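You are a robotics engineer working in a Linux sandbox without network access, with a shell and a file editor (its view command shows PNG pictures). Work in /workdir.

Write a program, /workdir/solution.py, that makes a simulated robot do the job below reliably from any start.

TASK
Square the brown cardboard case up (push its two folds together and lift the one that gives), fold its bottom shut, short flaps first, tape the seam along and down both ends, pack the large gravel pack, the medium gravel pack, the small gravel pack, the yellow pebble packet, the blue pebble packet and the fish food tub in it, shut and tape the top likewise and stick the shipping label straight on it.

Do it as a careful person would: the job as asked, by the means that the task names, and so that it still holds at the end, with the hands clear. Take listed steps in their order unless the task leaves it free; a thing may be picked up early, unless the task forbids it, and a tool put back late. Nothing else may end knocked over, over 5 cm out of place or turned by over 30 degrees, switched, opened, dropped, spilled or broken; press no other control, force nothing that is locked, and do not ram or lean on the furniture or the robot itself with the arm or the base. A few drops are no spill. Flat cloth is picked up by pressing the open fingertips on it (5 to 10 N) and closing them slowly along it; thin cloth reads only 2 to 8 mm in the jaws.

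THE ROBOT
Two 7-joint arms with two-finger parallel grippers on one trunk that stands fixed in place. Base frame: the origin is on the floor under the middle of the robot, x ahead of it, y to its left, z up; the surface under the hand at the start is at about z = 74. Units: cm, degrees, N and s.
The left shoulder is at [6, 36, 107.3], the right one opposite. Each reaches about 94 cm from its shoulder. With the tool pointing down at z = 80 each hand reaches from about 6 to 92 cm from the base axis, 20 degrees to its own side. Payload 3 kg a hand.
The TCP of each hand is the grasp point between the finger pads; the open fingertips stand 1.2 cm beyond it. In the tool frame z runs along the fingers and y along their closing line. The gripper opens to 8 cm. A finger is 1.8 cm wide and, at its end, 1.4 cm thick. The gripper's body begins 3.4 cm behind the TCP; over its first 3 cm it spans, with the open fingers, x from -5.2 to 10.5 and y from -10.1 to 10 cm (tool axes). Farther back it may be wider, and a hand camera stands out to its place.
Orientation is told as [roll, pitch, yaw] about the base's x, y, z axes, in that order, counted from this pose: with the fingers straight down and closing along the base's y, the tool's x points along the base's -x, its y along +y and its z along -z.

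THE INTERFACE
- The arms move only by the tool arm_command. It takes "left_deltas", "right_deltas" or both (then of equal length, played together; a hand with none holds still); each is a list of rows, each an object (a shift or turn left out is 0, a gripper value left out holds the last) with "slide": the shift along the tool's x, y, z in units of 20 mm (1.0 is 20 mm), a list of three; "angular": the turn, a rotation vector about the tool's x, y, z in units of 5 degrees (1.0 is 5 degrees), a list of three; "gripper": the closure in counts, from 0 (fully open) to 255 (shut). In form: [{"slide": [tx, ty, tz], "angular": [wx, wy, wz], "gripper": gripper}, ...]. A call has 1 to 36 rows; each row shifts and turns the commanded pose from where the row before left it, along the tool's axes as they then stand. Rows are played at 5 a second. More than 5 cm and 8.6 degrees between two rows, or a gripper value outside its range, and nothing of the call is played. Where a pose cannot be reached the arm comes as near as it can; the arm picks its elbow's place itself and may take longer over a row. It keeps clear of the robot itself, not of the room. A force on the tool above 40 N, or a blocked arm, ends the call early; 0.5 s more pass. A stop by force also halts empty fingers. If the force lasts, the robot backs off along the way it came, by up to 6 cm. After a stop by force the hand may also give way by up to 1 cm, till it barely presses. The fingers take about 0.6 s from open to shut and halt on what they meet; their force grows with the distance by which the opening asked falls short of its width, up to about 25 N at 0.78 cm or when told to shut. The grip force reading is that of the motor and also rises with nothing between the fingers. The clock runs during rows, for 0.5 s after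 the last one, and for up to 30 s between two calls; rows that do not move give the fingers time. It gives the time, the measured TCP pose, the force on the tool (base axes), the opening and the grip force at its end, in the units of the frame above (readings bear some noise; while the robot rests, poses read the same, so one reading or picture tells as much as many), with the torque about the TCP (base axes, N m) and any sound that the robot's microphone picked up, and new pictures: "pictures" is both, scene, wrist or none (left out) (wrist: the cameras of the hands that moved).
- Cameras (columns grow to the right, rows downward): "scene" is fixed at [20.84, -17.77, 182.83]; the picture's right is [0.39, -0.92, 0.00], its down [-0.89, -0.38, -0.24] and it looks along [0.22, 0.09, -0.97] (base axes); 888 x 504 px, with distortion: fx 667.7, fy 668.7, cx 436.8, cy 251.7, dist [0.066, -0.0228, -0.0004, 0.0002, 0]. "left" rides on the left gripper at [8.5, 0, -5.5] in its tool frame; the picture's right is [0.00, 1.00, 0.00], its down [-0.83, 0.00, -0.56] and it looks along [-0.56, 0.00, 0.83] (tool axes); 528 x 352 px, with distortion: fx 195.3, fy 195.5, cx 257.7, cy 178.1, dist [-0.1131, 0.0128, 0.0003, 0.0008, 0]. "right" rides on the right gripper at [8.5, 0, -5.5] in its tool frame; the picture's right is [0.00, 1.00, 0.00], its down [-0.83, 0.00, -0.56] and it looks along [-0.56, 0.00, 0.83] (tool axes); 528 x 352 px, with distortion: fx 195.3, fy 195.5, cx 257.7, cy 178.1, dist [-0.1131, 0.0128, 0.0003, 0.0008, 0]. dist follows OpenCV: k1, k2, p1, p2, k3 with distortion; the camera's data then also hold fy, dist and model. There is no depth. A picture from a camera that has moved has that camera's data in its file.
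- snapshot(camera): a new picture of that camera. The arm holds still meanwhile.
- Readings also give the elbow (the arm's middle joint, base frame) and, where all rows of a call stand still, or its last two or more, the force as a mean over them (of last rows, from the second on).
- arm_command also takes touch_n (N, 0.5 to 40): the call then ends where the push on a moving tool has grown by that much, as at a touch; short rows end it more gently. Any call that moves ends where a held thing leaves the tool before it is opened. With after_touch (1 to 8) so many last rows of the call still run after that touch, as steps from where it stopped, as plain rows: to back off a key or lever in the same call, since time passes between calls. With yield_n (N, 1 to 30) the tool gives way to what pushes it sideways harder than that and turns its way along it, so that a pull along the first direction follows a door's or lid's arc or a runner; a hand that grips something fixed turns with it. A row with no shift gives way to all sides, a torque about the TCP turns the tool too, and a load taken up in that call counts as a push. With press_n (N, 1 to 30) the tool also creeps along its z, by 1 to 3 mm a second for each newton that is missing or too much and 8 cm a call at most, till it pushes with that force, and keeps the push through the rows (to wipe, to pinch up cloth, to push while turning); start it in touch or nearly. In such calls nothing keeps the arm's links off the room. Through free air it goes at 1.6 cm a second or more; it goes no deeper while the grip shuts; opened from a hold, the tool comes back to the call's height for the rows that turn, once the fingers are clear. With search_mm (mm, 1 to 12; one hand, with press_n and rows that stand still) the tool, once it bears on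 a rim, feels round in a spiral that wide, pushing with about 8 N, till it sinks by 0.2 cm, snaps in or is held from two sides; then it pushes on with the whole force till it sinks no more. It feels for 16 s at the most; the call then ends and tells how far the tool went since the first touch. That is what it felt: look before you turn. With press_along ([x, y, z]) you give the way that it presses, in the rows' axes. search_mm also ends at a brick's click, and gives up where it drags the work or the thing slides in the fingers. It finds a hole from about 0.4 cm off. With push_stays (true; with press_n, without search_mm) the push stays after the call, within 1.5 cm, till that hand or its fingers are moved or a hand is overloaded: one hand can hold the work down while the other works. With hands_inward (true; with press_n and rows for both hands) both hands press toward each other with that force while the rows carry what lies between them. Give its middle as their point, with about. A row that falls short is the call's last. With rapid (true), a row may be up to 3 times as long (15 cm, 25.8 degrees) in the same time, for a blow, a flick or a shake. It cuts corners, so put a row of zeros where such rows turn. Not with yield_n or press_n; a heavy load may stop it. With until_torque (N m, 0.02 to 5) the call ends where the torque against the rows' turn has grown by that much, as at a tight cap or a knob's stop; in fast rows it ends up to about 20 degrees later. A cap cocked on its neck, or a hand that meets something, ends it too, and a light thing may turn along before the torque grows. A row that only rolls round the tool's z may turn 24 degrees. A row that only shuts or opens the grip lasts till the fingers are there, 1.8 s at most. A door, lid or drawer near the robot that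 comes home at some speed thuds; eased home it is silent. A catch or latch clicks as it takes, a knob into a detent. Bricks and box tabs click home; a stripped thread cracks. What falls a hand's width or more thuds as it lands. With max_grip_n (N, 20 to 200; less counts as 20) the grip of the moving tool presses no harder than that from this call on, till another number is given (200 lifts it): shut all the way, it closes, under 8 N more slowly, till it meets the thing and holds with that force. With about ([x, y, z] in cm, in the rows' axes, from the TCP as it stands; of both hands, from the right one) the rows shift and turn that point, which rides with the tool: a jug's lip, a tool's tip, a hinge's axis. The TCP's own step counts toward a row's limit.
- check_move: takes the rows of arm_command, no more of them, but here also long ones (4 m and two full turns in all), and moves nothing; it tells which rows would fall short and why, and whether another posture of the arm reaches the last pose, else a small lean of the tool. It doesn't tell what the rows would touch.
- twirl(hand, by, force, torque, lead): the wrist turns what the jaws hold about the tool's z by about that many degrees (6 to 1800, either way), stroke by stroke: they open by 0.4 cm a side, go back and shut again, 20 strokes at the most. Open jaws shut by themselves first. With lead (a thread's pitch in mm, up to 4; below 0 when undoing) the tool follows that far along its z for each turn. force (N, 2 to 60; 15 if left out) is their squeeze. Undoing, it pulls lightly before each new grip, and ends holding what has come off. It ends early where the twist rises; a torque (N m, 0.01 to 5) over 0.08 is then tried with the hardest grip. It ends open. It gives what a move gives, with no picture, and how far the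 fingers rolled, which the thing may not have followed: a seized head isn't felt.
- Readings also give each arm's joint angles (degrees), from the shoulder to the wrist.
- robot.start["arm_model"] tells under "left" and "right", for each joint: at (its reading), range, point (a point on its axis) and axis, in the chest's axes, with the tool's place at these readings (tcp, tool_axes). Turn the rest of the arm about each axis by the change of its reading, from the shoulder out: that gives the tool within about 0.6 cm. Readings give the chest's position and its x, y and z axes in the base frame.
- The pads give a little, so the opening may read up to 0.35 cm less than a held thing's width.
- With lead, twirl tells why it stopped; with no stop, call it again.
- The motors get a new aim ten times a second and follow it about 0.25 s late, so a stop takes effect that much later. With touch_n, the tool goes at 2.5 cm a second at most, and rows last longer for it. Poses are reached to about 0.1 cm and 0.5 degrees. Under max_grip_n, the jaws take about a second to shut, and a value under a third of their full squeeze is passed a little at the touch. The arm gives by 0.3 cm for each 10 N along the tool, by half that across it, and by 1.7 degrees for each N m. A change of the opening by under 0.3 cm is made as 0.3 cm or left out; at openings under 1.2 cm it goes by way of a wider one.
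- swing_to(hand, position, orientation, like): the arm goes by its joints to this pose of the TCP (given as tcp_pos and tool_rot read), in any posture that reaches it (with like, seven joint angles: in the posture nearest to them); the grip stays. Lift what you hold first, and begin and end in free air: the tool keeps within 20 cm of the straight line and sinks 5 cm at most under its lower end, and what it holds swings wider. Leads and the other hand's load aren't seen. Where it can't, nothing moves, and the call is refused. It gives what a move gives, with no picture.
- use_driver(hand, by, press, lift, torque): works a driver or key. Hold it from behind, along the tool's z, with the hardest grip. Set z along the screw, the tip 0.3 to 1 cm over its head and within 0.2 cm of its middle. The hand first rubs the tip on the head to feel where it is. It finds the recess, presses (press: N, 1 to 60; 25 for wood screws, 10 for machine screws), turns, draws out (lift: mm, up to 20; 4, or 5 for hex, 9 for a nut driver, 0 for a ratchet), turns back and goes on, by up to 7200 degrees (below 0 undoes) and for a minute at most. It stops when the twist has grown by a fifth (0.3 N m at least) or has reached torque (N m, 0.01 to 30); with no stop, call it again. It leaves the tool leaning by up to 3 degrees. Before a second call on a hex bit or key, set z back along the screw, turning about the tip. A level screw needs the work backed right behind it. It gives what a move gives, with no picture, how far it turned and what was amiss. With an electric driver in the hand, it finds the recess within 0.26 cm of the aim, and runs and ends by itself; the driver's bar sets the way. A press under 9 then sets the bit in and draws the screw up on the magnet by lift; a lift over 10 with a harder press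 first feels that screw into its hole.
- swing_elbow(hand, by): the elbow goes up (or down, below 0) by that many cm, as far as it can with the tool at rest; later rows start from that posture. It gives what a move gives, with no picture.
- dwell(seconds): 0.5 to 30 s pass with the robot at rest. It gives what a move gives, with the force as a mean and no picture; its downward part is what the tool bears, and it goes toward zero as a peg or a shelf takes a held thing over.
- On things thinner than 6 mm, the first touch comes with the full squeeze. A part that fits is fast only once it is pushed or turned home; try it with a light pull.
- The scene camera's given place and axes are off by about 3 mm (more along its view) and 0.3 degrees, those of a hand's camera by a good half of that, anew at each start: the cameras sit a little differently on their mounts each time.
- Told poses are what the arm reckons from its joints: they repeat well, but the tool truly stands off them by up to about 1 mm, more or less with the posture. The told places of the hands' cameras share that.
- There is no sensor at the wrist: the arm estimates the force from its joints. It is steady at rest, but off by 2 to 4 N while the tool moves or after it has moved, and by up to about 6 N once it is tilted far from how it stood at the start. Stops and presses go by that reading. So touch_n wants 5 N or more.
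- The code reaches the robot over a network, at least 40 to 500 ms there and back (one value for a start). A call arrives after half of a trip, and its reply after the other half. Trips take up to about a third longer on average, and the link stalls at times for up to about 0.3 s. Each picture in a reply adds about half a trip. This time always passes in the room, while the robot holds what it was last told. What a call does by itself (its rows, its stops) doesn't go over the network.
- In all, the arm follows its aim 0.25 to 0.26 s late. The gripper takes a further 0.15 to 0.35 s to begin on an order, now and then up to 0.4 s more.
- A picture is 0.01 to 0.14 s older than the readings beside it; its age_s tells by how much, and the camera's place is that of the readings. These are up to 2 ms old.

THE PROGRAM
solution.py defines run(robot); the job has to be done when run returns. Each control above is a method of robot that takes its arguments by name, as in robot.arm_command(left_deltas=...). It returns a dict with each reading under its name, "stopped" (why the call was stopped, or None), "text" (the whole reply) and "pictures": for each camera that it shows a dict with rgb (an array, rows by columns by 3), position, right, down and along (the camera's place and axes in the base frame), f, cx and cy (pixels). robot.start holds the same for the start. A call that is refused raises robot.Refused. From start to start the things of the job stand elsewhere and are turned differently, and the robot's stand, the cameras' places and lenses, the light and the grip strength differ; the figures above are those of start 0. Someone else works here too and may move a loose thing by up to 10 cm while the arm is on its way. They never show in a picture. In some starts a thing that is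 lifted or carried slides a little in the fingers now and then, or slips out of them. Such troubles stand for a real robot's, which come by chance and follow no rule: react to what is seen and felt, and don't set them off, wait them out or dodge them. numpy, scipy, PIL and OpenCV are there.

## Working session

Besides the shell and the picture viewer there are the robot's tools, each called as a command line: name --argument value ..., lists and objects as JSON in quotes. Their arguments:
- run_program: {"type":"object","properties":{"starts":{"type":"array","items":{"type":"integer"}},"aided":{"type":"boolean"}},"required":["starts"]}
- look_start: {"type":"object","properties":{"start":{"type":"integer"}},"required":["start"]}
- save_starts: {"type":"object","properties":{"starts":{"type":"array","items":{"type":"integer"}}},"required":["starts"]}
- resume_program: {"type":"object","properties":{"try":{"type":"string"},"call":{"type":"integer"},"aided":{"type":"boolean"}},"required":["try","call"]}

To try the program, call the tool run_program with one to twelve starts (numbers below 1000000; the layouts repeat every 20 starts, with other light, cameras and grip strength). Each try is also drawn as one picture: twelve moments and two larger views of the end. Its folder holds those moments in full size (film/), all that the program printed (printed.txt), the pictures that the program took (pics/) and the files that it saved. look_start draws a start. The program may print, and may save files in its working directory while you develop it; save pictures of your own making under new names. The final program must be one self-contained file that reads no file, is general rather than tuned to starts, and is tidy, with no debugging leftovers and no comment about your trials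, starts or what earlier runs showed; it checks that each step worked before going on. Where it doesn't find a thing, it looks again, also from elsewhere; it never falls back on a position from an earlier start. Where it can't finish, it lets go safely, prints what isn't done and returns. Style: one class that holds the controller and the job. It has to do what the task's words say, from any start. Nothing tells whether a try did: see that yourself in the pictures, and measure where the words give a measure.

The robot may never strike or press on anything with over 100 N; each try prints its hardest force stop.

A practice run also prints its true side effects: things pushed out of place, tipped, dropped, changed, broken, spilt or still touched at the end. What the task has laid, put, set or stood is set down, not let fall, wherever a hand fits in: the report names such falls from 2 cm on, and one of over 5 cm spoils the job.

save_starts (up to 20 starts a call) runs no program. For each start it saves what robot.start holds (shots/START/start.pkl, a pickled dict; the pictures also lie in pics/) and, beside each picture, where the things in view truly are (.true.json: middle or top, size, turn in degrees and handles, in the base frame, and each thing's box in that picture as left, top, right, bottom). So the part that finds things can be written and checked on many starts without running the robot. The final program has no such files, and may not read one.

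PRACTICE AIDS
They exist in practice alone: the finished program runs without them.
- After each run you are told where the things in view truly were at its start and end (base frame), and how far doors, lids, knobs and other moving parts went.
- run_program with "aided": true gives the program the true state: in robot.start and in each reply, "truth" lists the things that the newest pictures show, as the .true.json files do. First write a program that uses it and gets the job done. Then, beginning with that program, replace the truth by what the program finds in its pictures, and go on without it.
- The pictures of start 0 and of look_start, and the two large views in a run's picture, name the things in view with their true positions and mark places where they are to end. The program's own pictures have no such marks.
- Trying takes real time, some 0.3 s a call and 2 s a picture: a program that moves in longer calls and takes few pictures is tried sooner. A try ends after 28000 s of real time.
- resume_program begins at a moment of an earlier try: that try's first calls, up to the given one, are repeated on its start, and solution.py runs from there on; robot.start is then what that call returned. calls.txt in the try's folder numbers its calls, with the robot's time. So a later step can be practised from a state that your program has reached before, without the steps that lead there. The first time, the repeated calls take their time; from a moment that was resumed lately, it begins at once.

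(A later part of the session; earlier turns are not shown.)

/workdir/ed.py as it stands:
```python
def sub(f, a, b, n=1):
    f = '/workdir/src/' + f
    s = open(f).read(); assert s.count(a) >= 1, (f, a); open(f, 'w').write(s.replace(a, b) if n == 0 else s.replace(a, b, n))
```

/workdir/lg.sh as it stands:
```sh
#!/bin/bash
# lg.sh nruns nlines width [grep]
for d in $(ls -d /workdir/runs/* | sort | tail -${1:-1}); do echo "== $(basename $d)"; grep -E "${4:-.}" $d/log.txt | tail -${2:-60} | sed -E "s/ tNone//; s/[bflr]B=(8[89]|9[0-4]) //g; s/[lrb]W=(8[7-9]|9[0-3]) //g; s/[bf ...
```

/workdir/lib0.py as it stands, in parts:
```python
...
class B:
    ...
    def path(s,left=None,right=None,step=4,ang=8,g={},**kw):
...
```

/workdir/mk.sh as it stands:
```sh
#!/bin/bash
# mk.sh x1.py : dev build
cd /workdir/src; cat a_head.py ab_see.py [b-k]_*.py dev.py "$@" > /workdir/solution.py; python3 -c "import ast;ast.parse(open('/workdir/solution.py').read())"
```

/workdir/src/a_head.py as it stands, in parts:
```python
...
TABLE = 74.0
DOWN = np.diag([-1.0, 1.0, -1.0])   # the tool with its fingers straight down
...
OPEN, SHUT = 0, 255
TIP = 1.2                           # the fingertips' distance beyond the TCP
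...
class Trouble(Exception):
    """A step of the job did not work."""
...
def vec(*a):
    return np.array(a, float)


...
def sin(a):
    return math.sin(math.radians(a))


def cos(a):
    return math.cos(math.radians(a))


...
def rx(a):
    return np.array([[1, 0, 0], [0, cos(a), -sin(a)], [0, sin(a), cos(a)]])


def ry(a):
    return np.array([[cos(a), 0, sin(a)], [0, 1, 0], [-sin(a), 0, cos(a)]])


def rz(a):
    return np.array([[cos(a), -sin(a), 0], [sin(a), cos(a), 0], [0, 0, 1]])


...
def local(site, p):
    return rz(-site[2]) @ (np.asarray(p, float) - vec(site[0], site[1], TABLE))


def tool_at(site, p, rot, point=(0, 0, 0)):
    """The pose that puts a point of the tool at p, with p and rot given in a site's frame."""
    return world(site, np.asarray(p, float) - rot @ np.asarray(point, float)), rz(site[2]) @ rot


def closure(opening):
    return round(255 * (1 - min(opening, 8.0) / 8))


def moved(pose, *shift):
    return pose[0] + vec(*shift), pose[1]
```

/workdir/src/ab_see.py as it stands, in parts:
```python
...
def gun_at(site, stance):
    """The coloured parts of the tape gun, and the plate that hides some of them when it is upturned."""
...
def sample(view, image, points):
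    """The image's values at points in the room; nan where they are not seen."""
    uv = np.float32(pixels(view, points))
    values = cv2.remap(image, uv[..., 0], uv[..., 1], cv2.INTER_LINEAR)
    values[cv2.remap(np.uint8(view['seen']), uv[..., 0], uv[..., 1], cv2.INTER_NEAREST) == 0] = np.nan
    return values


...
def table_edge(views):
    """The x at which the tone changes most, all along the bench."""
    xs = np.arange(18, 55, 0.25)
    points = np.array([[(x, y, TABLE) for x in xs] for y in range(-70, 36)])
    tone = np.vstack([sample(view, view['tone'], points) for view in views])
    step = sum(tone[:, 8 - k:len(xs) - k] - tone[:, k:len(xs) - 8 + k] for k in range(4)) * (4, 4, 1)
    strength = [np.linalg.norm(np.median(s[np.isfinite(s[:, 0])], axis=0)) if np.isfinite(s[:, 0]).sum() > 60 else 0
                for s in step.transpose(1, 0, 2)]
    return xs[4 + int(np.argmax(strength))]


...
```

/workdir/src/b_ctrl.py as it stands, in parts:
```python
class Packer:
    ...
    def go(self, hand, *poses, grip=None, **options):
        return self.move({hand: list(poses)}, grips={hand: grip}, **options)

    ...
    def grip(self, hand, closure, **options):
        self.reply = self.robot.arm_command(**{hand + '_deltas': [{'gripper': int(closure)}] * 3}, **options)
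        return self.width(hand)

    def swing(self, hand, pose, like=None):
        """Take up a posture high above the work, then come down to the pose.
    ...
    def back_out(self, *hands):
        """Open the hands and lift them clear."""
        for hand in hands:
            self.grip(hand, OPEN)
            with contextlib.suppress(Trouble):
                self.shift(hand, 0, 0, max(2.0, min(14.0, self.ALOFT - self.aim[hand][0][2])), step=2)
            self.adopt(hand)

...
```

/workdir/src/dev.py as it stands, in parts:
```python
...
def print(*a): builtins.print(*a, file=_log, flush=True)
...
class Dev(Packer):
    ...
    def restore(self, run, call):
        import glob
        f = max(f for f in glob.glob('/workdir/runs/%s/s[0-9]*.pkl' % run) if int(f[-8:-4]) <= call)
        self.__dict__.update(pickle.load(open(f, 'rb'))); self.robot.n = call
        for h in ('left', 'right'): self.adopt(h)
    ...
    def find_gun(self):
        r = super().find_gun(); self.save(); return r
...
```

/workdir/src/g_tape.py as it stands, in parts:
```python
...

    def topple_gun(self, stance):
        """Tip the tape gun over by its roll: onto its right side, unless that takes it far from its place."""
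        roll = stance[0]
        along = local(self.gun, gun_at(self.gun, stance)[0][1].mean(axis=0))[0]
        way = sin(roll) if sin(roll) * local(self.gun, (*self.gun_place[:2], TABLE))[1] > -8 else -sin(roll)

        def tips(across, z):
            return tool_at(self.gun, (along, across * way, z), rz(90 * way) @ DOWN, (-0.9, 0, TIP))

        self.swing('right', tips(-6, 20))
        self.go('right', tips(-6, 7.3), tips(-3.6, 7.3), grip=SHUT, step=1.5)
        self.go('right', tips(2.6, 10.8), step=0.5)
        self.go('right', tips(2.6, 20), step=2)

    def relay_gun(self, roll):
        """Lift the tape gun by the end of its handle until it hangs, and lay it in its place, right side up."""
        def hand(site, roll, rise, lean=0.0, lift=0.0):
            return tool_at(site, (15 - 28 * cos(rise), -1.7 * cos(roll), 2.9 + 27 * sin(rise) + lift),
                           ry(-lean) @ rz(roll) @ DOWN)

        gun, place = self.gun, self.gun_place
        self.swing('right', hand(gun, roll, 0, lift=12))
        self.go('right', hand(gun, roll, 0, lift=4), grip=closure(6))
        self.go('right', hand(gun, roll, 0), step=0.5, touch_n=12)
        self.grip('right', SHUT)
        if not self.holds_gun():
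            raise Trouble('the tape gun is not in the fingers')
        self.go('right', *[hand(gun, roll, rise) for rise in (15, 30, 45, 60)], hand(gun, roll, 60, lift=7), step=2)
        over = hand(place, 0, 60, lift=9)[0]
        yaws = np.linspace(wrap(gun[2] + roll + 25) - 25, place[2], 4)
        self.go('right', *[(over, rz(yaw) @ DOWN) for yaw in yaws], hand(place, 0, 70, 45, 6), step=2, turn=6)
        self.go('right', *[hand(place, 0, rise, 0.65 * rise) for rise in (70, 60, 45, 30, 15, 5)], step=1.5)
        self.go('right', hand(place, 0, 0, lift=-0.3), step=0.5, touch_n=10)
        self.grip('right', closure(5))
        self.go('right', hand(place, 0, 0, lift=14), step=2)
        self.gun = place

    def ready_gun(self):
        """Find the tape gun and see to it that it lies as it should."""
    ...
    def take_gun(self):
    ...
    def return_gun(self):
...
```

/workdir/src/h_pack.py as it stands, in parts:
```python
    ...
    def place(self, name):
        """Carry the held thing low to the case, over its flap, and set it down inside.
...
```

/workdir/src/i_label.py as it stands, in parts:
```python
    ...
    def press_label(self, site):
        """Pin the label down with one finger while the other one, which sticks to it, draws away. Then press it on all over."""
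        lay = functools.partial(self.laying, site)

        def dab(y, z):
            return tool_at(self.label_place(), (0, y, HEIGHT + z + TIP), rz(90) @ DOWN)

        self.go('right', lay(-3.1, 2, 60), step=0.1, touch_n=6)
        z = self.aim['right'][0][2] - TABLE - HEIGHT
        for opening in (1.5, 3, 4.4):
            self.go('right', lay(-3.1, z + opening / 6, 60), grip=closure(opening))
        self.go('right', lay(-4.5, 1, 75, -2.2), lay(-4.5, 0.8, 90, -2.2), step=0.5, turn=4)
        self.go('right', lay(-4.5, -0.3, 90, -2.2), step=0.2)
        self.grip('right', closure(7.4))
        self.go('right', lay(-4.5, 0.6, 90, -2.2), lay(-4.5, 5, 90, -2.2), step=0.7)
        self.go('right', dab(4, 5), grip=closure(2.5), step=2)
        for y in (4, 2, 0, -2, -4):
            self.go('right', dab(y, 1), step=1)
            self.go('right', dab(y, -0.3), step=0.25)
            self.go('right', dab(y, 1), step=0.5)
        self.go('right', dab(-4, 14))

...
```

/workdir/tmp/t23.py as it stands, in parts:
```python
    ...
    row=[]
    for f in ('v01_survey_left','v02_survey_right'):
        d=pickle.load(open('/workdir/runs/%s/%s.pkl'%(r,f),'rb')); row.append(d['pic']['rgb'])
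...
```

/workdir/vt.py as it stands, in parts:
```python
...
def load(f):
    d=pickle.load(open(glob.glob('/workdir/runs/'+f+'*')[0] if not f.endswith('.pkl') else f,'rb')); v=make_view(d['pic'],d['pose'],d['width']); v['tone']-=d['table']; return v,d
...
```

View /workdir/tmp/a.png

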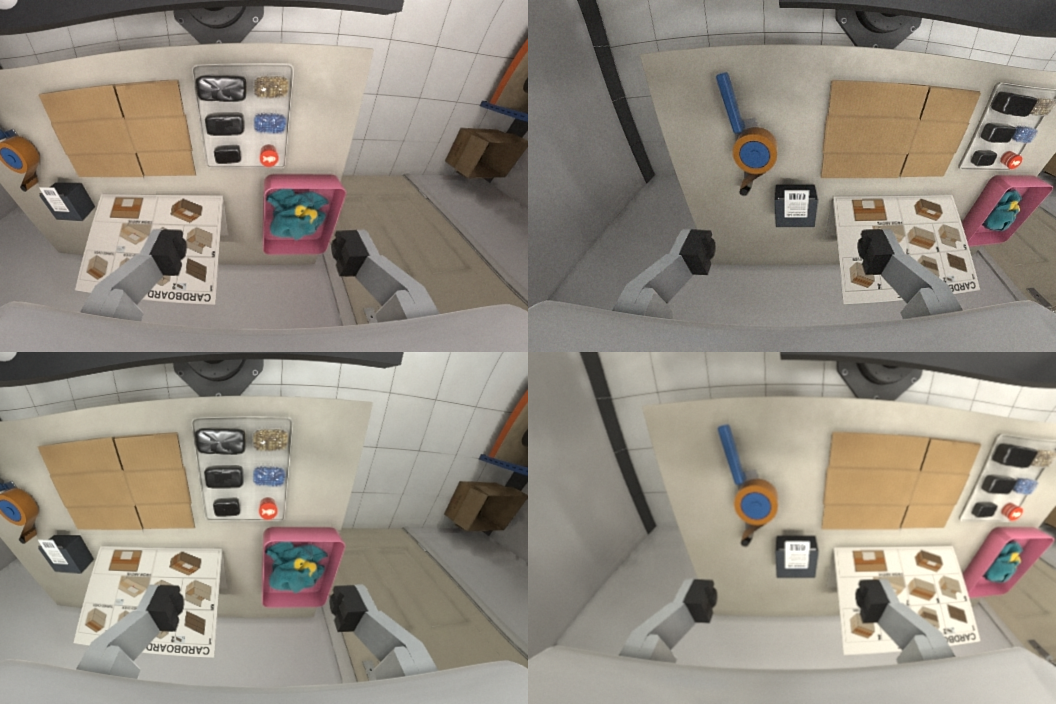

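```bash
cd /workdir; sed -n 1,121p src/ab_see.py; cat > tmp/t24.py <<'E'
import sys; sys.path.insert(0,'/workdir')
from vt import *
def prof(views):
    xs = np.arange(18, 55, 0.25)
    points = np.array([[(x, y, TABLE) for x in xs] for y in range(-70, 36)])
    tone = np.vstack([sample(view, view['tone'], points) for view in views])
    tone[np.linalg.norm(tone[..., :2], axis=2) > 0.2] = np.nan
    step = sum(tone[:, 8 - k:len(xs) - k] - tone[:, k:len(xs) - 8 + k] for k in range(4)) * (4, 4, 1)
    strength = np.array([np.linalg.norm(np.median(s[np.isfinite(s[:, 0])], axis=0)) if np.isfinite(s[:, 0]).sum() > 60 else 0
                for s in step.transpose(1, 0, 2)])
    i=np.argmax(strength); s2=strength.copy(); s2[max(0,i-10):i+10]=0
    return xs[4+i],strength[i],xs[4+np.argmax(s2)],s2.max()
out=[]
for f in sorted(glob.glob('/workdir/runs/*/v01_survey_left.pkl')):
    try: V=[load(f)[0],load(f.replace('v01_survey_left','v02_survey_right'))[0]]
    except Exception as e: continue
    out.append('%s %.1f/%.2f %.1f/%.2f'%(f.split('/')[3].replace('start',''),*prof(V)))
print(' | '.join(out))
E
python3 tmp/t24.py
```

```text
# ---- shapes: lists of convex parts, each given by its corners ----

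def block(xs, ys, zs):
    return np.array(list(itertools.product(xs, ys, zs)), float)


def drum(x, y, radius, zs):
    return np.array([(x + radius * cos(a), y + radius * sin(a), z) for a in range(0, 360, 20) for z in zs])


def placed(site, parts):
    turn, origin = rz(site[2]).T, vec(site[0], site[1], TABLE)
    return [part @ turn + origin for part in parts]


def case_shape(turns, bottom, top, shear=0.0):
    """The case after so many quarter turns about its length (0: upright, 2: bottom up).
    bottom and top are the angles of the short and the long flaps, 90 when shut."""
    x, y, z = HALF_WIDTH - 0.1, HALF_LENGTH - 0.1, 5.0
    parts = [block((-x, x), (-y, y), (-z,))] if bottom[1] > 80 else []
    for s in (1, -1):
        parts += [block((s * x,), (-y, y), (-z, z)), block((-x, x), (s * y,), (-z, z))]
        for end, (short, long) in ((1, top), (-1, bottom)):
            parts.append(np.array([(u, s * (y - r * sin(short)), end * (z - 0.3 + r * cos(short)))
                                   for u in (0.2 - x, x - 0.2) for r in (0, 8)]))
            parts.append(np.array([(s * (x - r * sin(long)), v, end * (z + r * cos(long)))
                                   for v in (0.2 - y, y - 0.2) for r in (0, 8)]))
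    turn = ry(90 * turns) @ np.array([[cos(shear), 0, 0], [sin(shear), 1, 0], [0, 0, 1]])
    return [part @ turn.T + vec(0, 0, MIDDLE[turns]) for part in parts]


def pillow(size):
    """A pack with rounded edges that lies on the tray."""
    ball = np.array([p / np.linalg.norm(p) for p in block(*[(-1, 0, 1)] * 3) if p.any()])
    core = block(*[(1 - side / 2, side / 2 - 1) for side in size]) + vec(0, 0, TRAY_FLOOR + size[2] / 2)
    return [(core[:, None] + ball).reshape(-1, 3)]


MIDDLE = (5.15, 8.3, 13.0, 8.3)     # the height of the case's middle after 0 to 3 quarter turns
FLAT = [block((-13, 13), (-40.35, -0.15), (0.1, 0.6))]     # from the middle of its left fold
GUN = [block((-15.3, -1), (-2.85, -0.55), (1.5, 4.3)), drum(3.8, 0.85, 5.35, (0.5, 5.3))]
FEEDER = [block((-2.4, 9.4), (-6, 6), (0, FEEDER_TOP - 0.1))]   # from the middle of the label on it


# How the tape gun can rest: its roll about the handle, its pitch and the height of its middle. It belongs in the first.
STANCES = ((0, 0, 2.9), (180, 0, 2.9), (90, -6.6, 4.6), (-90, -20, 4.8), (-90, 48, 8.7))


def gun_at(site, stance):
    """The coloured parts of the tape gun, and the plate that hides some of them when it is upturned."""
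    roll, pitch, height = stance
    plate = [np.array([(-3.7, -3.2, 0), (-3.7, 2, 0), (6.8, 2, 0), (14.2, -5.2, 0), (4.4, -5.4, 0)])] * (roll == 180)
    parts = GUN + [drum(14.1, -5.05, 1.2, (0.5, 5.3))] * (abs(roll) == 90)
    return tuple(placed(site, [(part - vec(0, 0, 2.9)) @ (ry(pitch) @ rx(roll)).T + vec(0, 0, height) for part in group])
                 for group in (parts, plate))


def label_shape(z):
    return [block((-LABEL[0] / 2, LABEL[0] / 2), (-LABEL[1] / 2, LABEL[1] / 2), (z,))]


def feeder_at(site):
    return placed(site, FEEDER), placed(site, label_shape(FEEDER_TOP))


# ---- vision ----
# A view is a picture without its distortion. Its tone holds, per pixel, how much redder, bluer and
# brighter than the table it is (as logarithms). Evidence is a map from -1 (not the thing) to 1 (the thing).

def make_view(picture, pose, opening):
    lens = np.array([[picture['f'], 0, picture['cx']], [0, picture['fy'], picture['cy']], [0, 0, 1]])
    plain, size = np.array([[200, 0, 360], [0, 200, 225], [0, 0, 1.0]]), (720, 450)
    maps = cv2.initUndistortRectifyMap(lens, np.array(picture['dist']), None, plain, size, cv2.CV_32FC1)
    rgb = np.log(cv2.remap(cv2.GaussianBlur(picture['rgb'].astype(np.float32), (0, 0), 0.6), *maps, cv2.INTER_LINEAR) + 3)
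    view = {'eye': vec(*picture['position']), 'lens': plain @ np.array([picture[k] for k in ('right', 'down', 'along')]),
            'tone': np.dstack([rgb[..., 0] - rgb[..., 1], rgb[..., 2] - rgb[..., 1], rgb[..., 1]]),
            'seen': cv2.remap(np.ones(picture['rgb'].shape[:2], np.float32), *maps, cv2.INTER_LINEAR) > 0.99}
    hand = [block((-2.2, 2.2), (-11, 11), (-3.5, -5))]
    for s in (1, -1):
        inner = s * (opening / 2 - 0.2)
        hand.append(np.vstack([block((-1.0, 1.1), (inner, inner + s * 1.8), (-1.2, 1.3)),
                               block((-1.0, 1.1), (inner + s * 0.6, inner + s * 3.2), (-3.4,))]))
    view['seen'] &= outline(view, [part @ pose[1].T + pose[0] for part in hand]) == 0
    return view


def pixels(view, points):
    p = (np.asarray(points, float) - view['eye']) @ view['lens'].T
    return p[..., :2] / np.maximum(p[..., 2:], 0.5)


def at_height(view, pixel, z):
    ray = np.linalg.solve(view['lens'], vec(*pixel, 1))
    return view['eye'] + ray * (TABLE + z - view['eye'][2]) / min(ray[2], -1e-3)


def outline(view, parts, holes=()):
    """The mask of the pixels that the parts cover."""
    mask = np.zeros(view['seen'].shape, np.uint8)
    for value, group in ((1, parts), (0, holes)):
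        for points in group:
            cv2.fillConvexPoly(mask, cv2.convexHull(np.int32(np.round(16 * pixels(view, points)))), value, shift=4)
    return mask


def sample(view, image, points):
    """The image's values at points in the room; nan where they are not seen."""
    uv = np.float32(pixels(view, points))
    values = cv2.remap(image, uv[..., 0], uv[..., 1], cv2.INTER_LINEAR)
    values[cv2.remap(np.uint8(view['seen']), uv[..., 0], uv[..., 1], cv2.INTER_NEAREST) == 0] = np.nan
    return values


def table_tone(view):
    """The table is the least warm of the large bright areas on the bench."""
    tones = view['tone'][view['seen'] & (outline(view, placed((0, 0, 0), [block((42, 68), (-66, 36), (0,))])) > 0)]
    tones = tones[tones[:, 2] > np.percentile(tones[:, 2], 30)]
    warmth = tones[:, 0] - tones[:, 1]
    return np.median(tones[abs(warmth - np.percentile(warmth, 25)) < 0.1], axis=0)


071_15 23.8/0.85 21.0/0.32 | 071_5 38.8/1.80 27.0/0.45 | 075_10 29.0/1.10 35.0/0.62 | 075_25 39.0/1.33 29.2/0.44 | 075_5 38.8/1.83 27.0/0.50 | 075_7 29.2/1.28 23.5/0.47 | 077_1 24.2/0.94 21.5/0.31 | 077_15 23.8/0.85 21.0/0.33 | 077_5 38.8/1.80 27.0/0.52 | 077_8 43.8/2.05 50.0/0.53 | 078_2 34.2/1.16 25.0/0.35 | 078_6 43.5/2.43 29.0/0.61 | 079_2 34.0/1.15 25.0/0.35 | 080_2 34.0/1.15 25.0/0.35 | 081_2 34.0/1.15 25.0/0.35 | 086_13 34.2/1.45 25.2/0.39 | 086_15 23.8/0.86 21.0/0.30 | 086_8 43.8/2.01 31.2/0.45 | 086_9 43.8/2.22 29.0/0.50 | 093_15 23.8/0.85 21.0/0.32 | 093_9 43.8/2.24 29.0/0.52 | 098_1 24.2/0.93 21.5/0.30 | 098_13 34.2/1.50 25.2/0.37 | 098_5 38.8/1.80 27.0/0.45 | 098_8 43.8/2.05 50.0/0.53 | 101_1 24.2/0.90 21.2/0.32 | 101_11 28.8/0.97 23.0/0.36 | 101_2 34.0/1.15 25.2/0.33 | 101_8 43.8/2.05 50.0/0.53 | 104_0 29.0/1.19 35.0/0.55 | 104_1 24.2/0.95 21.2/0.32 | 104_3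 28.8/1.02 23.0/0.39 | 104_4 34.0/1.84 25.2/0.49 | 104_6 43.5/2.43 29.0/0.61 | 104_7 29.2/1.40 23.5/0.42 | 107_0 29.0/1.21 35.0/0.55 | 107_1 24.2/0.94 21.2/0.32 | 107_10 29.0/1.08 35.2/0.59 | 107_12 24.0/1.07 21.2/0.47 | 107_14 24.0/0.90 21.2/0.39 | 107_17 24.0/1.07 30.2/0.66 | 111_16 34.0/1.73 25.2/0.47 | 111_18 23.8/1.14 30.0/0.67 | 111_19 24.0/0.87 30.0/0.62 | 111_23 29.0/0.93 23.2/0.38 | 111_35 23.8/0.88 21.0/0.38 | 111_37 24.0/0.98 30.0/0.69
```

```bash
cd /workdir; cat > tmp/e1.py <<'E'
from ed import sub
sub('ab_see.py', '''    """The x at which the tone changes most, all along the bench."""''', '''    """The x at which the tone changes most, all along the bench, away from coloured things."""''')
sub('ab_see.py', """    step = sum(tone[:, 8 - k""", """    tone[cv2.dilate(np.uint8(np.linalg.norm(tone[..., :2], axis=2) > 0.2), np.ones((1, 9), np.uint8)) > 0] = np.nan
    step = sum(tone[:, 8 - k""")
s=open('src/ab_see.py').read(); a=s.index('def at_height'); b=s.index('def outline'); open('src/ab_see.py','w').write(s[:a]+s[b:])
sub('i_label.py', """            self.go('right', dab(y, -0.3), step=0.25)
""", """            with contextlib.suppress(Trouble):
                self.go('right', dab(y, -0.3), step=0.2, touch_n=15)
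""")
E
python3 -c "exec(open('tmp/e1.py').read())"; grep -n at_height src/*.py; sed -i 's/    tone\[np.linalg.norm(tone\[..., :2\], axis=2) > 0.2\] = np.nan/    tone[cv2.dilate(np.uint8(np.linalg.norm(tone[..., :2], axis=2) > 0.2), np.ones((1, 9), np.uint8)) > 0] = np.nan/' tmp/t24.py; python3 tmp/t24.py | tr '|' '\n' | tail -14 | paste - - - -; ls runs/111_start16/s0*.pkl | tr '\n' ' '
cat > src/x18.py <<'E'
def main(b):
    b.restore('111_start16', 225); b.verbose = True; b.show = ('gun',); b.gun_place = b.gun_place or (54, -62, 10)
    stance = (90, -6.6, 4.6); roll = 90
    top = gun_at(b.gun, stance)[0][1]; along = local(b.gun, top.mean(axis=0))[0]; high = top[:, 2].max() - TABLE
    way = 1
    def tips(across, z): return tool_at(b.gun, (along, across * way, z), rz(90 * way) @ DOWN, (0, 0, TIP))
    print(b.gun, along, high)
    b.swing('right', tips(-1, 20)); b.go('right', tips(-1, high + 1.5), grip=SHUT, step=2)
    print(b.go('right', tips(-1, high - 1.5), step=0.2, touch_n=5))
    z = b.aim['right'][0][2] - TABLE - TIP
    r = math.hypot(3.4, z); a0 = -math.degrees(math.atan2(3.4, z))
    for a in (a0 + 8, a0 + 16, a0 + 24, a0 + 32, a0 + 40): b.go('right', tips(2.4 + r * sin(a), r * cos(a)), step=0.4)
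    b.go('right', tips(9, 20), step=2)
    print(b.find_gun())
E
./mk.sh x18.py
```

```text
 104_6 43.5/2.46 29.0/0.61 	 104_7 29.2/1.40 23.5/0.42 	 107_0 29.0/1.21 25.5/0.45 	 107_1 24.2/0.94 21.2/0.32 
 107_10 29.0/1.08 23.2/0.42 	 107_12 24.0/1.06 21.2/0.48 	 107_14 24.0/0.90 21.2/0.39 	 107_17 24.0/1.07 21.2/0.45 
 111_16 34.0/1.75 25.2/0.47 	 111_18 23.8/1.14 21.0/0.58 	 111_19 24.0/0.87 21.0/0.37 	 111_23 29.0/0.93 23.2/0.38 
 111_35 23.8/0.95 21.0/0.38 	 111_37 24.0/0.98 21.2/0.47		
```

resume_program --try "111_start16" --call 225 --aided true

```text
start 16: the program ran to its end; ended at 527 s after 16 calls; force stops 0; side effects: none; picture: runs/112_start16/film.png
truly, at the start (base frame, cm): brown cardboard case middle [49.0, -11.5, 74.1], turned -78.0 degrees; large gravel pack middle [42.7, 14.0, 76.3], turned -91.0 degrees; brown cardboard case inside top [44.6, -12.4, 82.3], turned -78.0 degrees; medium gravel pack middle [51.0, 14.1, 76.0], turned -88.0 degrees; small gravel pack middle [59.3, 14.2, 75.8], turned -85.0 degrees; yellow pebble packet middle [42.6, 24.7, 75.7], turned -87.0 degrees; blue pebble packet middle [50.9, 24.8, 75.7], turned -92.0 degrees; fish food tub middle [59.2, 24.9, 76.3], turned -89.0 degrees; shipping label middle [71.5, -45.0, 81.5], turned -90.0 degrees; brown cardboard case back top flap middle [61.1, -25.3, 75.0], turned to 0.0 degrees (shut 90.0, open 0.0); brown cardboard case back wall middle [52.3, -27.2, 75.0], turned to 178.0 degrees (shut 90.0, open 0.0); order tray middle [50.9, 18.6, 74.6], turned -89.0 degrees; brown cardboard case front top flap middle [57.8, -9.6, 74.1], turned to 0.0 degrees (shut 90.0, open 0.0); brown cardboard case back bottom flap middle [43.4, -29.0,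 75.0], turned to 0.0 degrees (shut 90.0, open 0.0); teal t-shirt middle [81.1, 32.9, 77.4], its own corners (two of the hem, then the upper outer ends) [[82.3, 29.7, 75.2], [82.9, 32.3, 74.5], [89.7, 38.8, 74.5], [71.2, 30.2, 74.6]], the middle of its top edge [79.4, 37.3, 74.6], 21% lying open; brown cardboard case left top flap middle [56.7, -5.8, 74.8], turned to 0.0 degrees (shut 90.0, open 0.0)
truly, at the end (base frame, cm): brown cardboard case middle [44.7, -21.1, 87.0], turned -91.0 degrees; large gravel pack middle [42.7, 14.0, 76.3], turned -91.0 degrees; brown cardboard case inside top [52.9, -21.2, 91.5], turned -91.0 degrees; medium gravel pack middle [51.0, 14.1, 76.0], turned -88.0 degrees; small gravel pack middle [59.3, 14.2, 75.8], turned -85.0 degrees; yellow pebble packet middle [42.6, 24.7, 75.7], turned -87.0 degrees; blue pebble packet middle [50.9, 24.8, 75.7], turned -92.0 degrees; fish food tub middle [59.2, 24.9, 76.3], turned -89.0 degrees; shipping label middle [71.5, -45.0, 81.5], turned -90.0 degrees; brown cardboard case left bottom flap middle [53.0, -13.2, 91.6], turned to 91.8 degrees (shut 90.0, open 0.0); brown cardboard case front bottom flap middle [48.8, -21.1, 92.0], turned to 90.4 degrees (shut 90.0, open 0.0); brown cardboard case back bottom flap middle [57.0, -21.5, 92.0], turned to 90.2 degrees (shut 90.0, open 0.0); brown cardboard case left wall middle [53.1, -9.1, 87.0], turned to 89.2 degrees (shut 90.0, open 0.0); brown cardboard case right bottom flap middle [52.8, -29.4, 91.6], turned to 91.4 degrees (shut 90.0, open 0.0); brown cardboard case back wall middle [61.1, -21.5, 87.0], turned to 90.8 degrees (shut 90.0, open 0.0); blue tape gun middle [58.7, -71.8, 78.6], turned -17.0 degrees
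truly, parts that move: brown cardboard case back top flap turns from 90 (shut) to 0 (open) degrees: 0 at the start, -0.3 to 1.7 on the way, 1.7 at the end; brown cardboard case back wall turns from 90 (shut) to 0 (open) degrees: 178 at the start, 46.1 to 178 on the way, 90.8 at the end; brown cardboard case front top flap turns from 90 (shut) to 0 (open) degrees: 0 at the start, 0 to 2.5 on the way, 1.3 at the end; brown cardboard case back bottom flap turns from 90 (shut) to 0 (open) degrees: 0 at the start, 0 to 90.3 on the way, 90.2 at the end; brown cardboard case left top flap turns from 90 (shut) to 0 (open) degrees: 0 at the start, 0 to 0 on the way, 0 at the end; brown cardboard case left wall turns from 90 (shut) to 0 (open) degrees: 2 at the start, 2 to 133.9 on the way, 89.2 at the end; brown cardboard case left bottom flap turns from 90 (shut) to 0 (open) degrees: 0 at the start, 0 to 147.2 on the way, 91.8 at the end; brown cardboard case front bottom flap turns from 90 (shut) to 0 (open) degrees: 0 at the start, 0 to 90.4 on the way, 90.4 at the end
```

```bash
cd /workdir; ./lg.sh 1 50 200
```

```text
== 112_start16
[ 58.78 -71.88 -16.85] 3.6771199313625558 11.221711102025381
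rise:509 R(53.8 -72.0 116.0) F(1 0 0) 
main:1601 R(62.0 -73.8 95.2) F(-1 0 1) gun(58.7 -71.8 78.6) y-17 t90 
main:1601 R(62.0 -73.8 88.0) F(0 1 1) gun(58.7 -71.8 78.6) y-17 t90 
main:1602 R(62.1 -73.8 86.5) F(0 1 1) gun(58.7 -71.8 78.6) y-17 t90 touch
True
main:1605 R(62.4 -72.4 86.9) F(0 0 -1) gun(58.7 -71.8 78.6) y-17 t90 
main:1605 R(62.9 -70.8 87.0) F(0 1 1) gun(58.7 -71.8 78.6) y-17 t90 
main:1605 R(63.4 -69.2 87.0) F(0 1 1) gun(58.7 -71.8 78.6) y-17 t90 
main:1605 R(63.8 -67.8 86.6) F(0 1 1) gun(58.7 -71.8 78.6) y-17 t90 
main:1605 R(64.3 -66.2 86.1) F(0 1 0) gun(58.7 -71.8 78.6) y-17 t90 
main:1606 R(64.8 -64.4 95.2) F(-1 1 -1) gun(58.7 -71.8 78.6) y-17 t90 
rise:509 R(64.8 -64.3 116.0) F(0 1 1) 
hover:578 R(53.8 -71.8 102.0) F(1 1 1) gun(58.7 -71.8 78.6) y-17 t90 
hover:580 R(53.8 -71.8 102.0) F(1 1 1) gun(58.7 -71.8 78.6) y-17 t90 
c241 tape gun(58.8 -71.9 -16.9) (90, -6.6, 4.6) err(0.1 -0.1 0.1) q0.57 
(90, -6.6, 4.6)
confirm 
```

```bash
cd /workdir; cat > src/x18.py <<'E'
def main(b):
    b.restore('111_start16', 225); b.verbose = True; b.show = ('gun',); b.gun_place = b.gun_place or (54, -62, 10)
    stance = (90, -6.6, 4.6); roll = 90
    top = gun_at(b.gun, stance)[0][1]; along = local(b.gun, top.mean(axis=0))[0]; high = top[:, 2].max() - TABLE
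    way = 1
    def tips(across, z): return tool_at(b.gun, (along, across * way, z), rz(90 * way) @ DOWN, (0, 0, TIP))
    b.swing('right', tips(0, 20)); b.go('right', tips(0, high + 1.5), grip=SHUT, step=2)
    print(b.go('right', tips(0, high - 1.5), step=0.2, touch_n=6))
    z = b.aim['right'][0][2] - TABLE - TIP - 0.35
    for a in (0, 8, 16, 24, 32, 40): b.go('right', tips(2 - 2 * cos(a) + z * sin(a), 2 * sin(a) + z * cos(a) + 0.9 * sin(a)), step=0.4)
    b.go('right', tips(9, 20), step=2)
    print(b.find_gun())
E
./mk.sh x18.py
```

```text
(no output)
```

resume_program --try "111_start16" --call 225 --aided true

```text
start 16: the program ran to its end; ended at 533 s after 21 calls; force stops 0; side effects: none; picture: runs/113_start16/film.png
truly, at the start (base frame, cm): brown cardboard case middle [49.0, -11.5, 74.1], turned -78.0 degrees; large gravel pack middle [42.7, 14.0, 76.3], turned -91.0 degrees; brown cardboard case inside top [44.6, -12.4, 82.3], turned -78.0 degrees; medium gravel pack middle [51.0, 14.1, 76.0], turned -88.0 degrees; small gravel pack middle [59.3, 14.2, 75.8], turned -85.0 degrees; yellow pebble packet middle [42.6, 24.7, 75.7], turned -87.0 degrees; blue pebble packet middle [50.9, 24.8, 75.7], turned -92.0 degrees; fish food tub middle [59.2, 24.9, 76.3], turned -89.0 degrees; shipping label middle [71.5, -45.0, 81.5], turned -90.0 degrees; brown cardboard case back top flap middle [61.1, -25.3, 75.0], turned to 0.0 degrees (shut 90.0, open 0.0); brown cardboard case back wall middle [52.3, -27.2, 75.0], turned to 178.0 degrees (shut 90.0, open 0.0); order tray middle [50.9, 18.6, 74.6], turned -89.0 degrees; brown cardboard case front top flap middle [57.8, -9.6, 74.1], turned to 0.0 degrees (shut 90.0,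 open 0.0); brown cardboard case back bottom flap middle [43.4, -29.0, 75.0], turned to 0.0 degrees (shut 90.0, open 0.0); teal t-shirt middle [81.1, 32.9, 77.4], its own corners (two of the hem, then the upper outer ends) [[82.3, 29.7, 75.2], [82.9, 32.3, 74.5], [89.7, 38.8, 74.5], [71.2, 30.2, 74.6]], the middle of its top edge [79.4, 37.3, 74.6], 21% lying open; brown cardboard case left top flap middle [56.7, -5.8, 74.8], turned to 0.0 degrees (shut 90.0, open 0.0)
truly, at the end (base frame, cm): brown cardboard case middle [44.7, -21.1, 87.0], turned -91.0 degrees; brown cardboard case inside top [52.9, -21.2, 91.5], turned -91.0 degrees; medium gravel pack middle [51.0, 14.1, 76.0], turned -88.0 degrees; small gravel pack middle [59.3, 14.2, 75.8], turned -85.0 degrees; yellow pebble packet middle [42.6, 24.7, 75.7], turned -87.0 degrees; blue pebble packet middle [50.9, 24.8, 75.7], turned -92.0 degrees; fish food tub middle [59.2, 24.9, 76.3], turned -89.0 degrees; shipping label middle [71.5, -45.0, 81.5], turned -90.0 degrees; brown cardboard case left bottom flap middle [53.0, -13.2, 91.6], turned to 91.8 degrees (shut 90.0, open 0.0); brown cardboard case front bottom flap middle [48.8, -21.1, 92.0], turned to 90.4 degrees (shut 90.0, open 0.0); brown cardboard case back bottom flap middle [57.0, -21.5, 92.0], turned to 90.2 degrees (shut 90.0, open 0.0); brown cardboard case left wall middle [53.1, -9.1, 87.0], turned to 89.2 degrees (shut 90.0, open 0.0); brown cardboard case right bottom flap middle [52.8, -29.4, 91.6], turned to 91.4 degrees (shut 90.0, open 0.0); brown cardboard case back wall middle [61.1, -21.5, 87.0], turned to 90.8 degrees (shut 90.0, open 0.0); blue tape gun middle [60.5, -66.6, 78.6], turned 2.0 degrees; brown cardboard case right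 wall middle [52.8, -33.5, 87.0], turned to 89.2 degrees (shut 90.0, open 0.0)
truly, parts that move: brown cardboard case back top flap turns from 90 (shut) to 0 (open) degrees: 0 at the start, 0 to 0 on the way, 0 at the end; brown cardboard case back wall turns from 90 (shut) to 0 (open) degrees: 178 at the start, 90.8 to 178 on the way, 90.8 at the end; brown cardboard case front top flap turns from 90 (shut) to 0 (open) degrees: 0 at the start, 0 to 1.3 on the way, 1.3 at the end; brown cardboard case back bottom flap turns from 90 (shut) to 0 (open) degrees: 0 at the start, 0 to 90.2 on the way, 90.2 at the end; brown cardboard case left top flap turns from 90 (shut) to 0 (open) degrees: 0 at the start, 0 to 0 on the way, 0 at the end; brown cardboard case left bottom flap turns from 90 (shut) to 0 (open) degrees: 91.8 at the start, 91.8 to 91.8 on the way, 91.8 at the end; brown cardboard case front bottom flap turns from 90 (shut) to 0 (open) degrees: 90.4 at the start, 90.4 to 90.4 on the way, 90.4 at the end; brown cardboard case left wall turns from 90 (shut) to 0 (open) degrees: 89.2 at the start, 89.2 to 89.2 on the way, 89.2 at the end
```

```bash
cd /workdir; ./lg.sh 1 50 200
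```

```text
== 113_start16
rise:509 R(53.7 -72.0 116.1) F(1 0 0) 
main:1600 R(62.3 -72.9 95.2) F(-1 0 1) gun(58.7 -71.8 78.6) y-17 t90 
main:1600 R(62.2 -72.8 87.9) F(-1 1 0) gun(58.7 -71.8 78.6) y-17 t90 
main:1601 R(62.3 -72.8 86.5) F(0 1 1) gun(58.8 -71.8 78.6) y-17 t90 touch
True
main:1603 R(62.4 -72.9 86.5) F(-1 2 8) gun(58.8 -71.9 78.6) y-17 t90 
main:1603 R(62.7 -71.5 86.5) F(-1 0 2) gun(59.1 -70.7 78.6) y-13 t90 
main:1603 R(63.1 -69.9 86.6) F(0 2 1) gun(59.3 -69.6 78.6) y-9 t90 
main:1603 R(63.6 -68.5 86.6) F(-1 0 6) gun(59.6 -68.8 78.6) y-6 t90 
main:1603 R(64.0 -67.1 86.5) F(-1 0 11) gun(60.0 -67.8 78.6) y-2 t90 
main:1603 R(64.6 -65.8 86.5) F(-3 0 22) gun(60.5 -66.7 78.6) y1 t90 
main:1604 R(64.8 -64.4 95.2) F(-1 0 1) gun(60.5 -66.6 78.6) y2 t90 
rise:509 R(64.8 -64.4 116.0) F(0 0 0) 
hover:578 R(53.8 -71.8 102.0) F(0 0 0) gun(60.5 -66.6 78.6) y2 t90 
hover:580 R(53.8 -71.8 102.0) F(0 0 1) gun(60.5 -66.6 78.6) y2 t90 
rise:509 R(53.9 -71.8 115.9) F(0 0 0) 
hover:578 R(55.6 -66.6 102.1) F(0 1 0) gun(60.5 -66.6 78.6) y2 t90 
c246 tape gun(60.6 -66.8 1.0) (90, -6.6, 4.6) err(0.1 -0.2 -1.0) q0.65 
(90, -6.6, 4.6)
confirm 
```

```bash
cd /workdir; cat > tmp/e1.py <<'E'
s=open('src/g_tape.py').read()
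a=s.index("    def topple_gun"); b=s.index("    def relay_gun")
s=s[:a]+'''    def topple_gun(self, stance):
        """Take the tape gun, which stands on edge, by its roll and tip it over: onto its right side,
        unless that takes it far from its place."""
        roll, pitch, _ = stance
        hub = local(self.gun, gun_at(self.gun, stance)[0][1].mean(axis=0))
        way = sin(roll) if sin(roll) * local(self.gun, (*self.gun_place[:2], TABLE))[1] > -8 else -sin(roll)
        foot = vec(0, 2.4 * way, 0)

        def hand(back, tilt=0.0):
            return tool_at(self.gun, foot + rx(-tilt * way) @ (hub - foot), rx(-tilt * way) @ ry(pitch) @ DOWN, (0, 0, 3.8 + back))

        self.swing('right', hand(12))
        self.go('right', hand(4), grip=OPEN, step=2)
        if self.go('right', hand(0), step=0.5, touch_n=12):
            raise Trouble('the fingers came down on the tape gun')
        self.grip('right', SHUT)
        self.go('right', *[hand(0, tilt) for tilt in (10, 20, 30, 38, 45)], step=0.7, turn=3)
        self.grip('right', closure(7))
        self.go('right', hand(4, 45), moved(hand(6, 45), 0, 0, 12), step=1.5)

'''+s[b:]
open('src/g_tape.py','w').write(s)
E
python3 -c "exec(open('tmp/e1.py').read())"; cat > src/x18.py <<'E'
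def main(b):
    b.restore('111_start16', 225); b.verbose = True; b.show = ('gun',); print(b.gun_place)
    b.topple_gun((90, -6.6, 4.6))
    b.verbose = False; b.ready_gun(); b.take_gun(); b.return_gun(); b.find_gun()
E
./mk.sh x18.py
```

```text
(no output)
```

resume_program --try "111_start16" --call 225 --aided true

```text
start 16: the program ran to its end; ended at 561 s after 38 calls; force stops 0; side effects: none; picture: runs/114_start16/film.png
truly, at the start (base frame, cm): brown cardboard case middle [49.0, -11.5, 74.1], turned -78.0 degrees; large gravel pack middle [42.7, 14.0, 76.3], turned -91.0 degrees; brown cardboard case inside top [44.6, -12.4, 82.3], turned -78.0 degrees; medium gravel pack middle [51.0, 14.1, 76.0], turned -88.0 degrees; small gravel pack middle [59.3, 14.2, 75.8], turned -85.0 degrees; yellow pebble packet middle [42.6, 24.7, 75.7], turned -87.0 degrees; blue pebble packet middle [50.9, 24.8, 75.7], turned -92.0 degrees; fish food tub middle [59.2, 24.9, 76.3], turned -89.0 degrees; shipping label middle [71.5, -45.0, 81.5], turned -90.0 degrees; brown cardboard case back top flap middle [61.1, -25.3, 75.0], turned to 0.0 degrees (shut 90.0, open 0.0); brown cardboard case back wall middle [52.3, -27.2, 75.0], turned to 178.0 degrees (shut 90.0, open 0.0); order tray middle [50.9, 18.6, 74.6], turned -89.0 degrees; brown cardboard case front top flap middle [57.8, -9.6, 74.1], turned to 0.0 degrees (shut 90.0, open 0.0); brown cardboard case back bottom flap middle [43.4, -29.0, 75.0], turned to 0.0 degrees (shut 90.0, open 0.0); teal t-shirt middle [81.1, 32.9, 77.4], its own corners (two of the hem, then the upper outer ends) [[82.3, 29.7, 75.2], [82.9, 32.3, 74.5], [89.7, 38.8, 74.5], [71.2, 30.2, 74.6]], the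 middle of its top edge [79.4, 37.3, 74.6], 21% lying open; brown cardboard case left top flap middle [56.7, -5.8, 74.8], turned to 0.0 degrees (shut 90.0, open 0.0)
truly, at the end (base frame, cm): brown cardboard case middle [44.7, -21.1, 87.0], turned -91.0 degrees; brown cardboard case inside top [52.9, -21.2, 91.5], turned -91.0 degrees; medium gravel pack middle [51.0, 14.1, 76.0], turned -88.0 degrees; small gravel pack middle [59.3, 14.2, 75.8], turned -85.0 degrees; yellow pebble packet middle [42.6, 24.7, 75.7], turned -87.0 degrees; blue pebble packet middle [50.9, 24.8, 75.7], turned -92.0 degrees; fish food tub middle [59.2, 24.9, 76.3], turned -89.0 degrees; shipping label middle [71.5, -45.0, 81.5], turned -90.0 degrees; brown cardboard case left bottom flap middle [53.0, -13.2, 91.6], turned to 91.8 degrees (shut 90.0, open 0.0); brown cardboard case front bottom flap middle [48.8, -21.1, 92.0], turned to 90.4 degrees (shut 90.0, open 0.0); brown cardboard case back bottom flap middle [57.0, -21.5, 92.0], turned to 90.2 degrees (shut 90.0, open 0.0); brown cardboard case left wall middle [53.1, -9.1, 87.0], turned to 89.2 degrees (shut 90.0, open 0.0); brown cardboard case right bottom flap middle [52.8, -29.4, 91.6], turned to 91.4 degrees (shut 90.0, open 0.0); brown cardboard case back wall middle [61.1, -21.5, 87.0], turned to 90.8 degrees (shut 90.0, open 0.0); brown cardboard case right wall middle [52.8, -33.5, 87.0], turned to 89.2 degrees (shut 90.0, open 0.0); blue tape gun middle [59.1, -60.4, 76.9], turned -5.0 degrees
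truly, parts that move: brown cardboard case back top flap turns from 90 (shut) to 0 (open) degrees: 0 at the start, 0 to 0 on the way, 0 at the end; brown cardboard case back wall turns from 90 (shut) to 0 (open) degrees: 178 at the start, 90.8 to 178 on the way, 90.8 at the end; brown cardboard case front top flap turns from 90 (shut) to 0 (open) degrees: 0 at the start, 0 to 1.3 on the way, 1.3 at the end; brown cardboard case back bottom flap turns from 90 (shut) to 0 (open) degrees: 0 at the start, 0 to 90.2 on the way, 90.2 at the end; brown cardboard case left top flap turns from 90 (shut) to 0 (open) degrees: 0 at the start, 0 to 0 on the way, 0 at the end; brown cardboard case left bottom flap turns from 90 (shut) to 0 (open) degrees: 91.8 at the start, 91.8 to 91.8 on the way, 91.8 at the end; brown cardboard case front bottom flap turns from 90 (shut) to 0 (open) degrees: 90.4 at the start, 90.4 to 90.4 on the way, 90.4 at the end; brown cardboard case left wall turns from 90 (shut) to 0 (open) degrees: 89.2 at the start, 89.2 to 89.2 on the way, 89.2 at the end
```

```bash
cd /workdir; ./lg.sh 1 50 200
```

```text
== 114_start16
(np.float64(59.3137510481469), np.float64(-60.385563409200806), np.float64(-5.175506758398965))
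rise:509 R(53.7 -72.0 116.1) F(1 0 0) 
topple_gu:928 R(60.6 -72.5 95.6) F(1 1 1) gun(58.7 -71.8 78.6) y-17 t90 
topple_gu:929 R(61.5 -72.8 87.7) F(0 0 0) gun(58.7 -71.8 78.6) y-17 t90 
topple_gu:930 R(62.0 -72.9 83.6) F(0 1 1) gun(58.7 -71.8 78.6) y-17 t90 
topple_gu:932 R(62.0 -72.9 83.6) F(0 1 1) w4.99 gun(58.7 -71.9 78.6) y-17 t90 
topple_gu:933 R(64.0 -65.7 82.5) F(1 1 0) w4.99 gun(59.7 -68.1 78.9) y-13 t45 
topple_gu:934 R(64.0 -65.7 82.6) F(0 1 0) w7.01 gun(60.0 -67.7 78.6) y-12 t40 
topple_gu:935 R(64.6 -61.5 98.8) F(2 1 0) w7.01 gun(60.5 -66.2 76.9) y-12 t0 
c243 tape gun(60.7 -66.2 -11.6) (0, 0, 2.9) err(0.2 -0.0 0.4) q0.64 
c263 tape gun(59.2 -60.5 -4.8) (0, 0, 2.9) err(0.1 -0.1 0.2) q0.62 
confirm  tape 0.4/0.31
```

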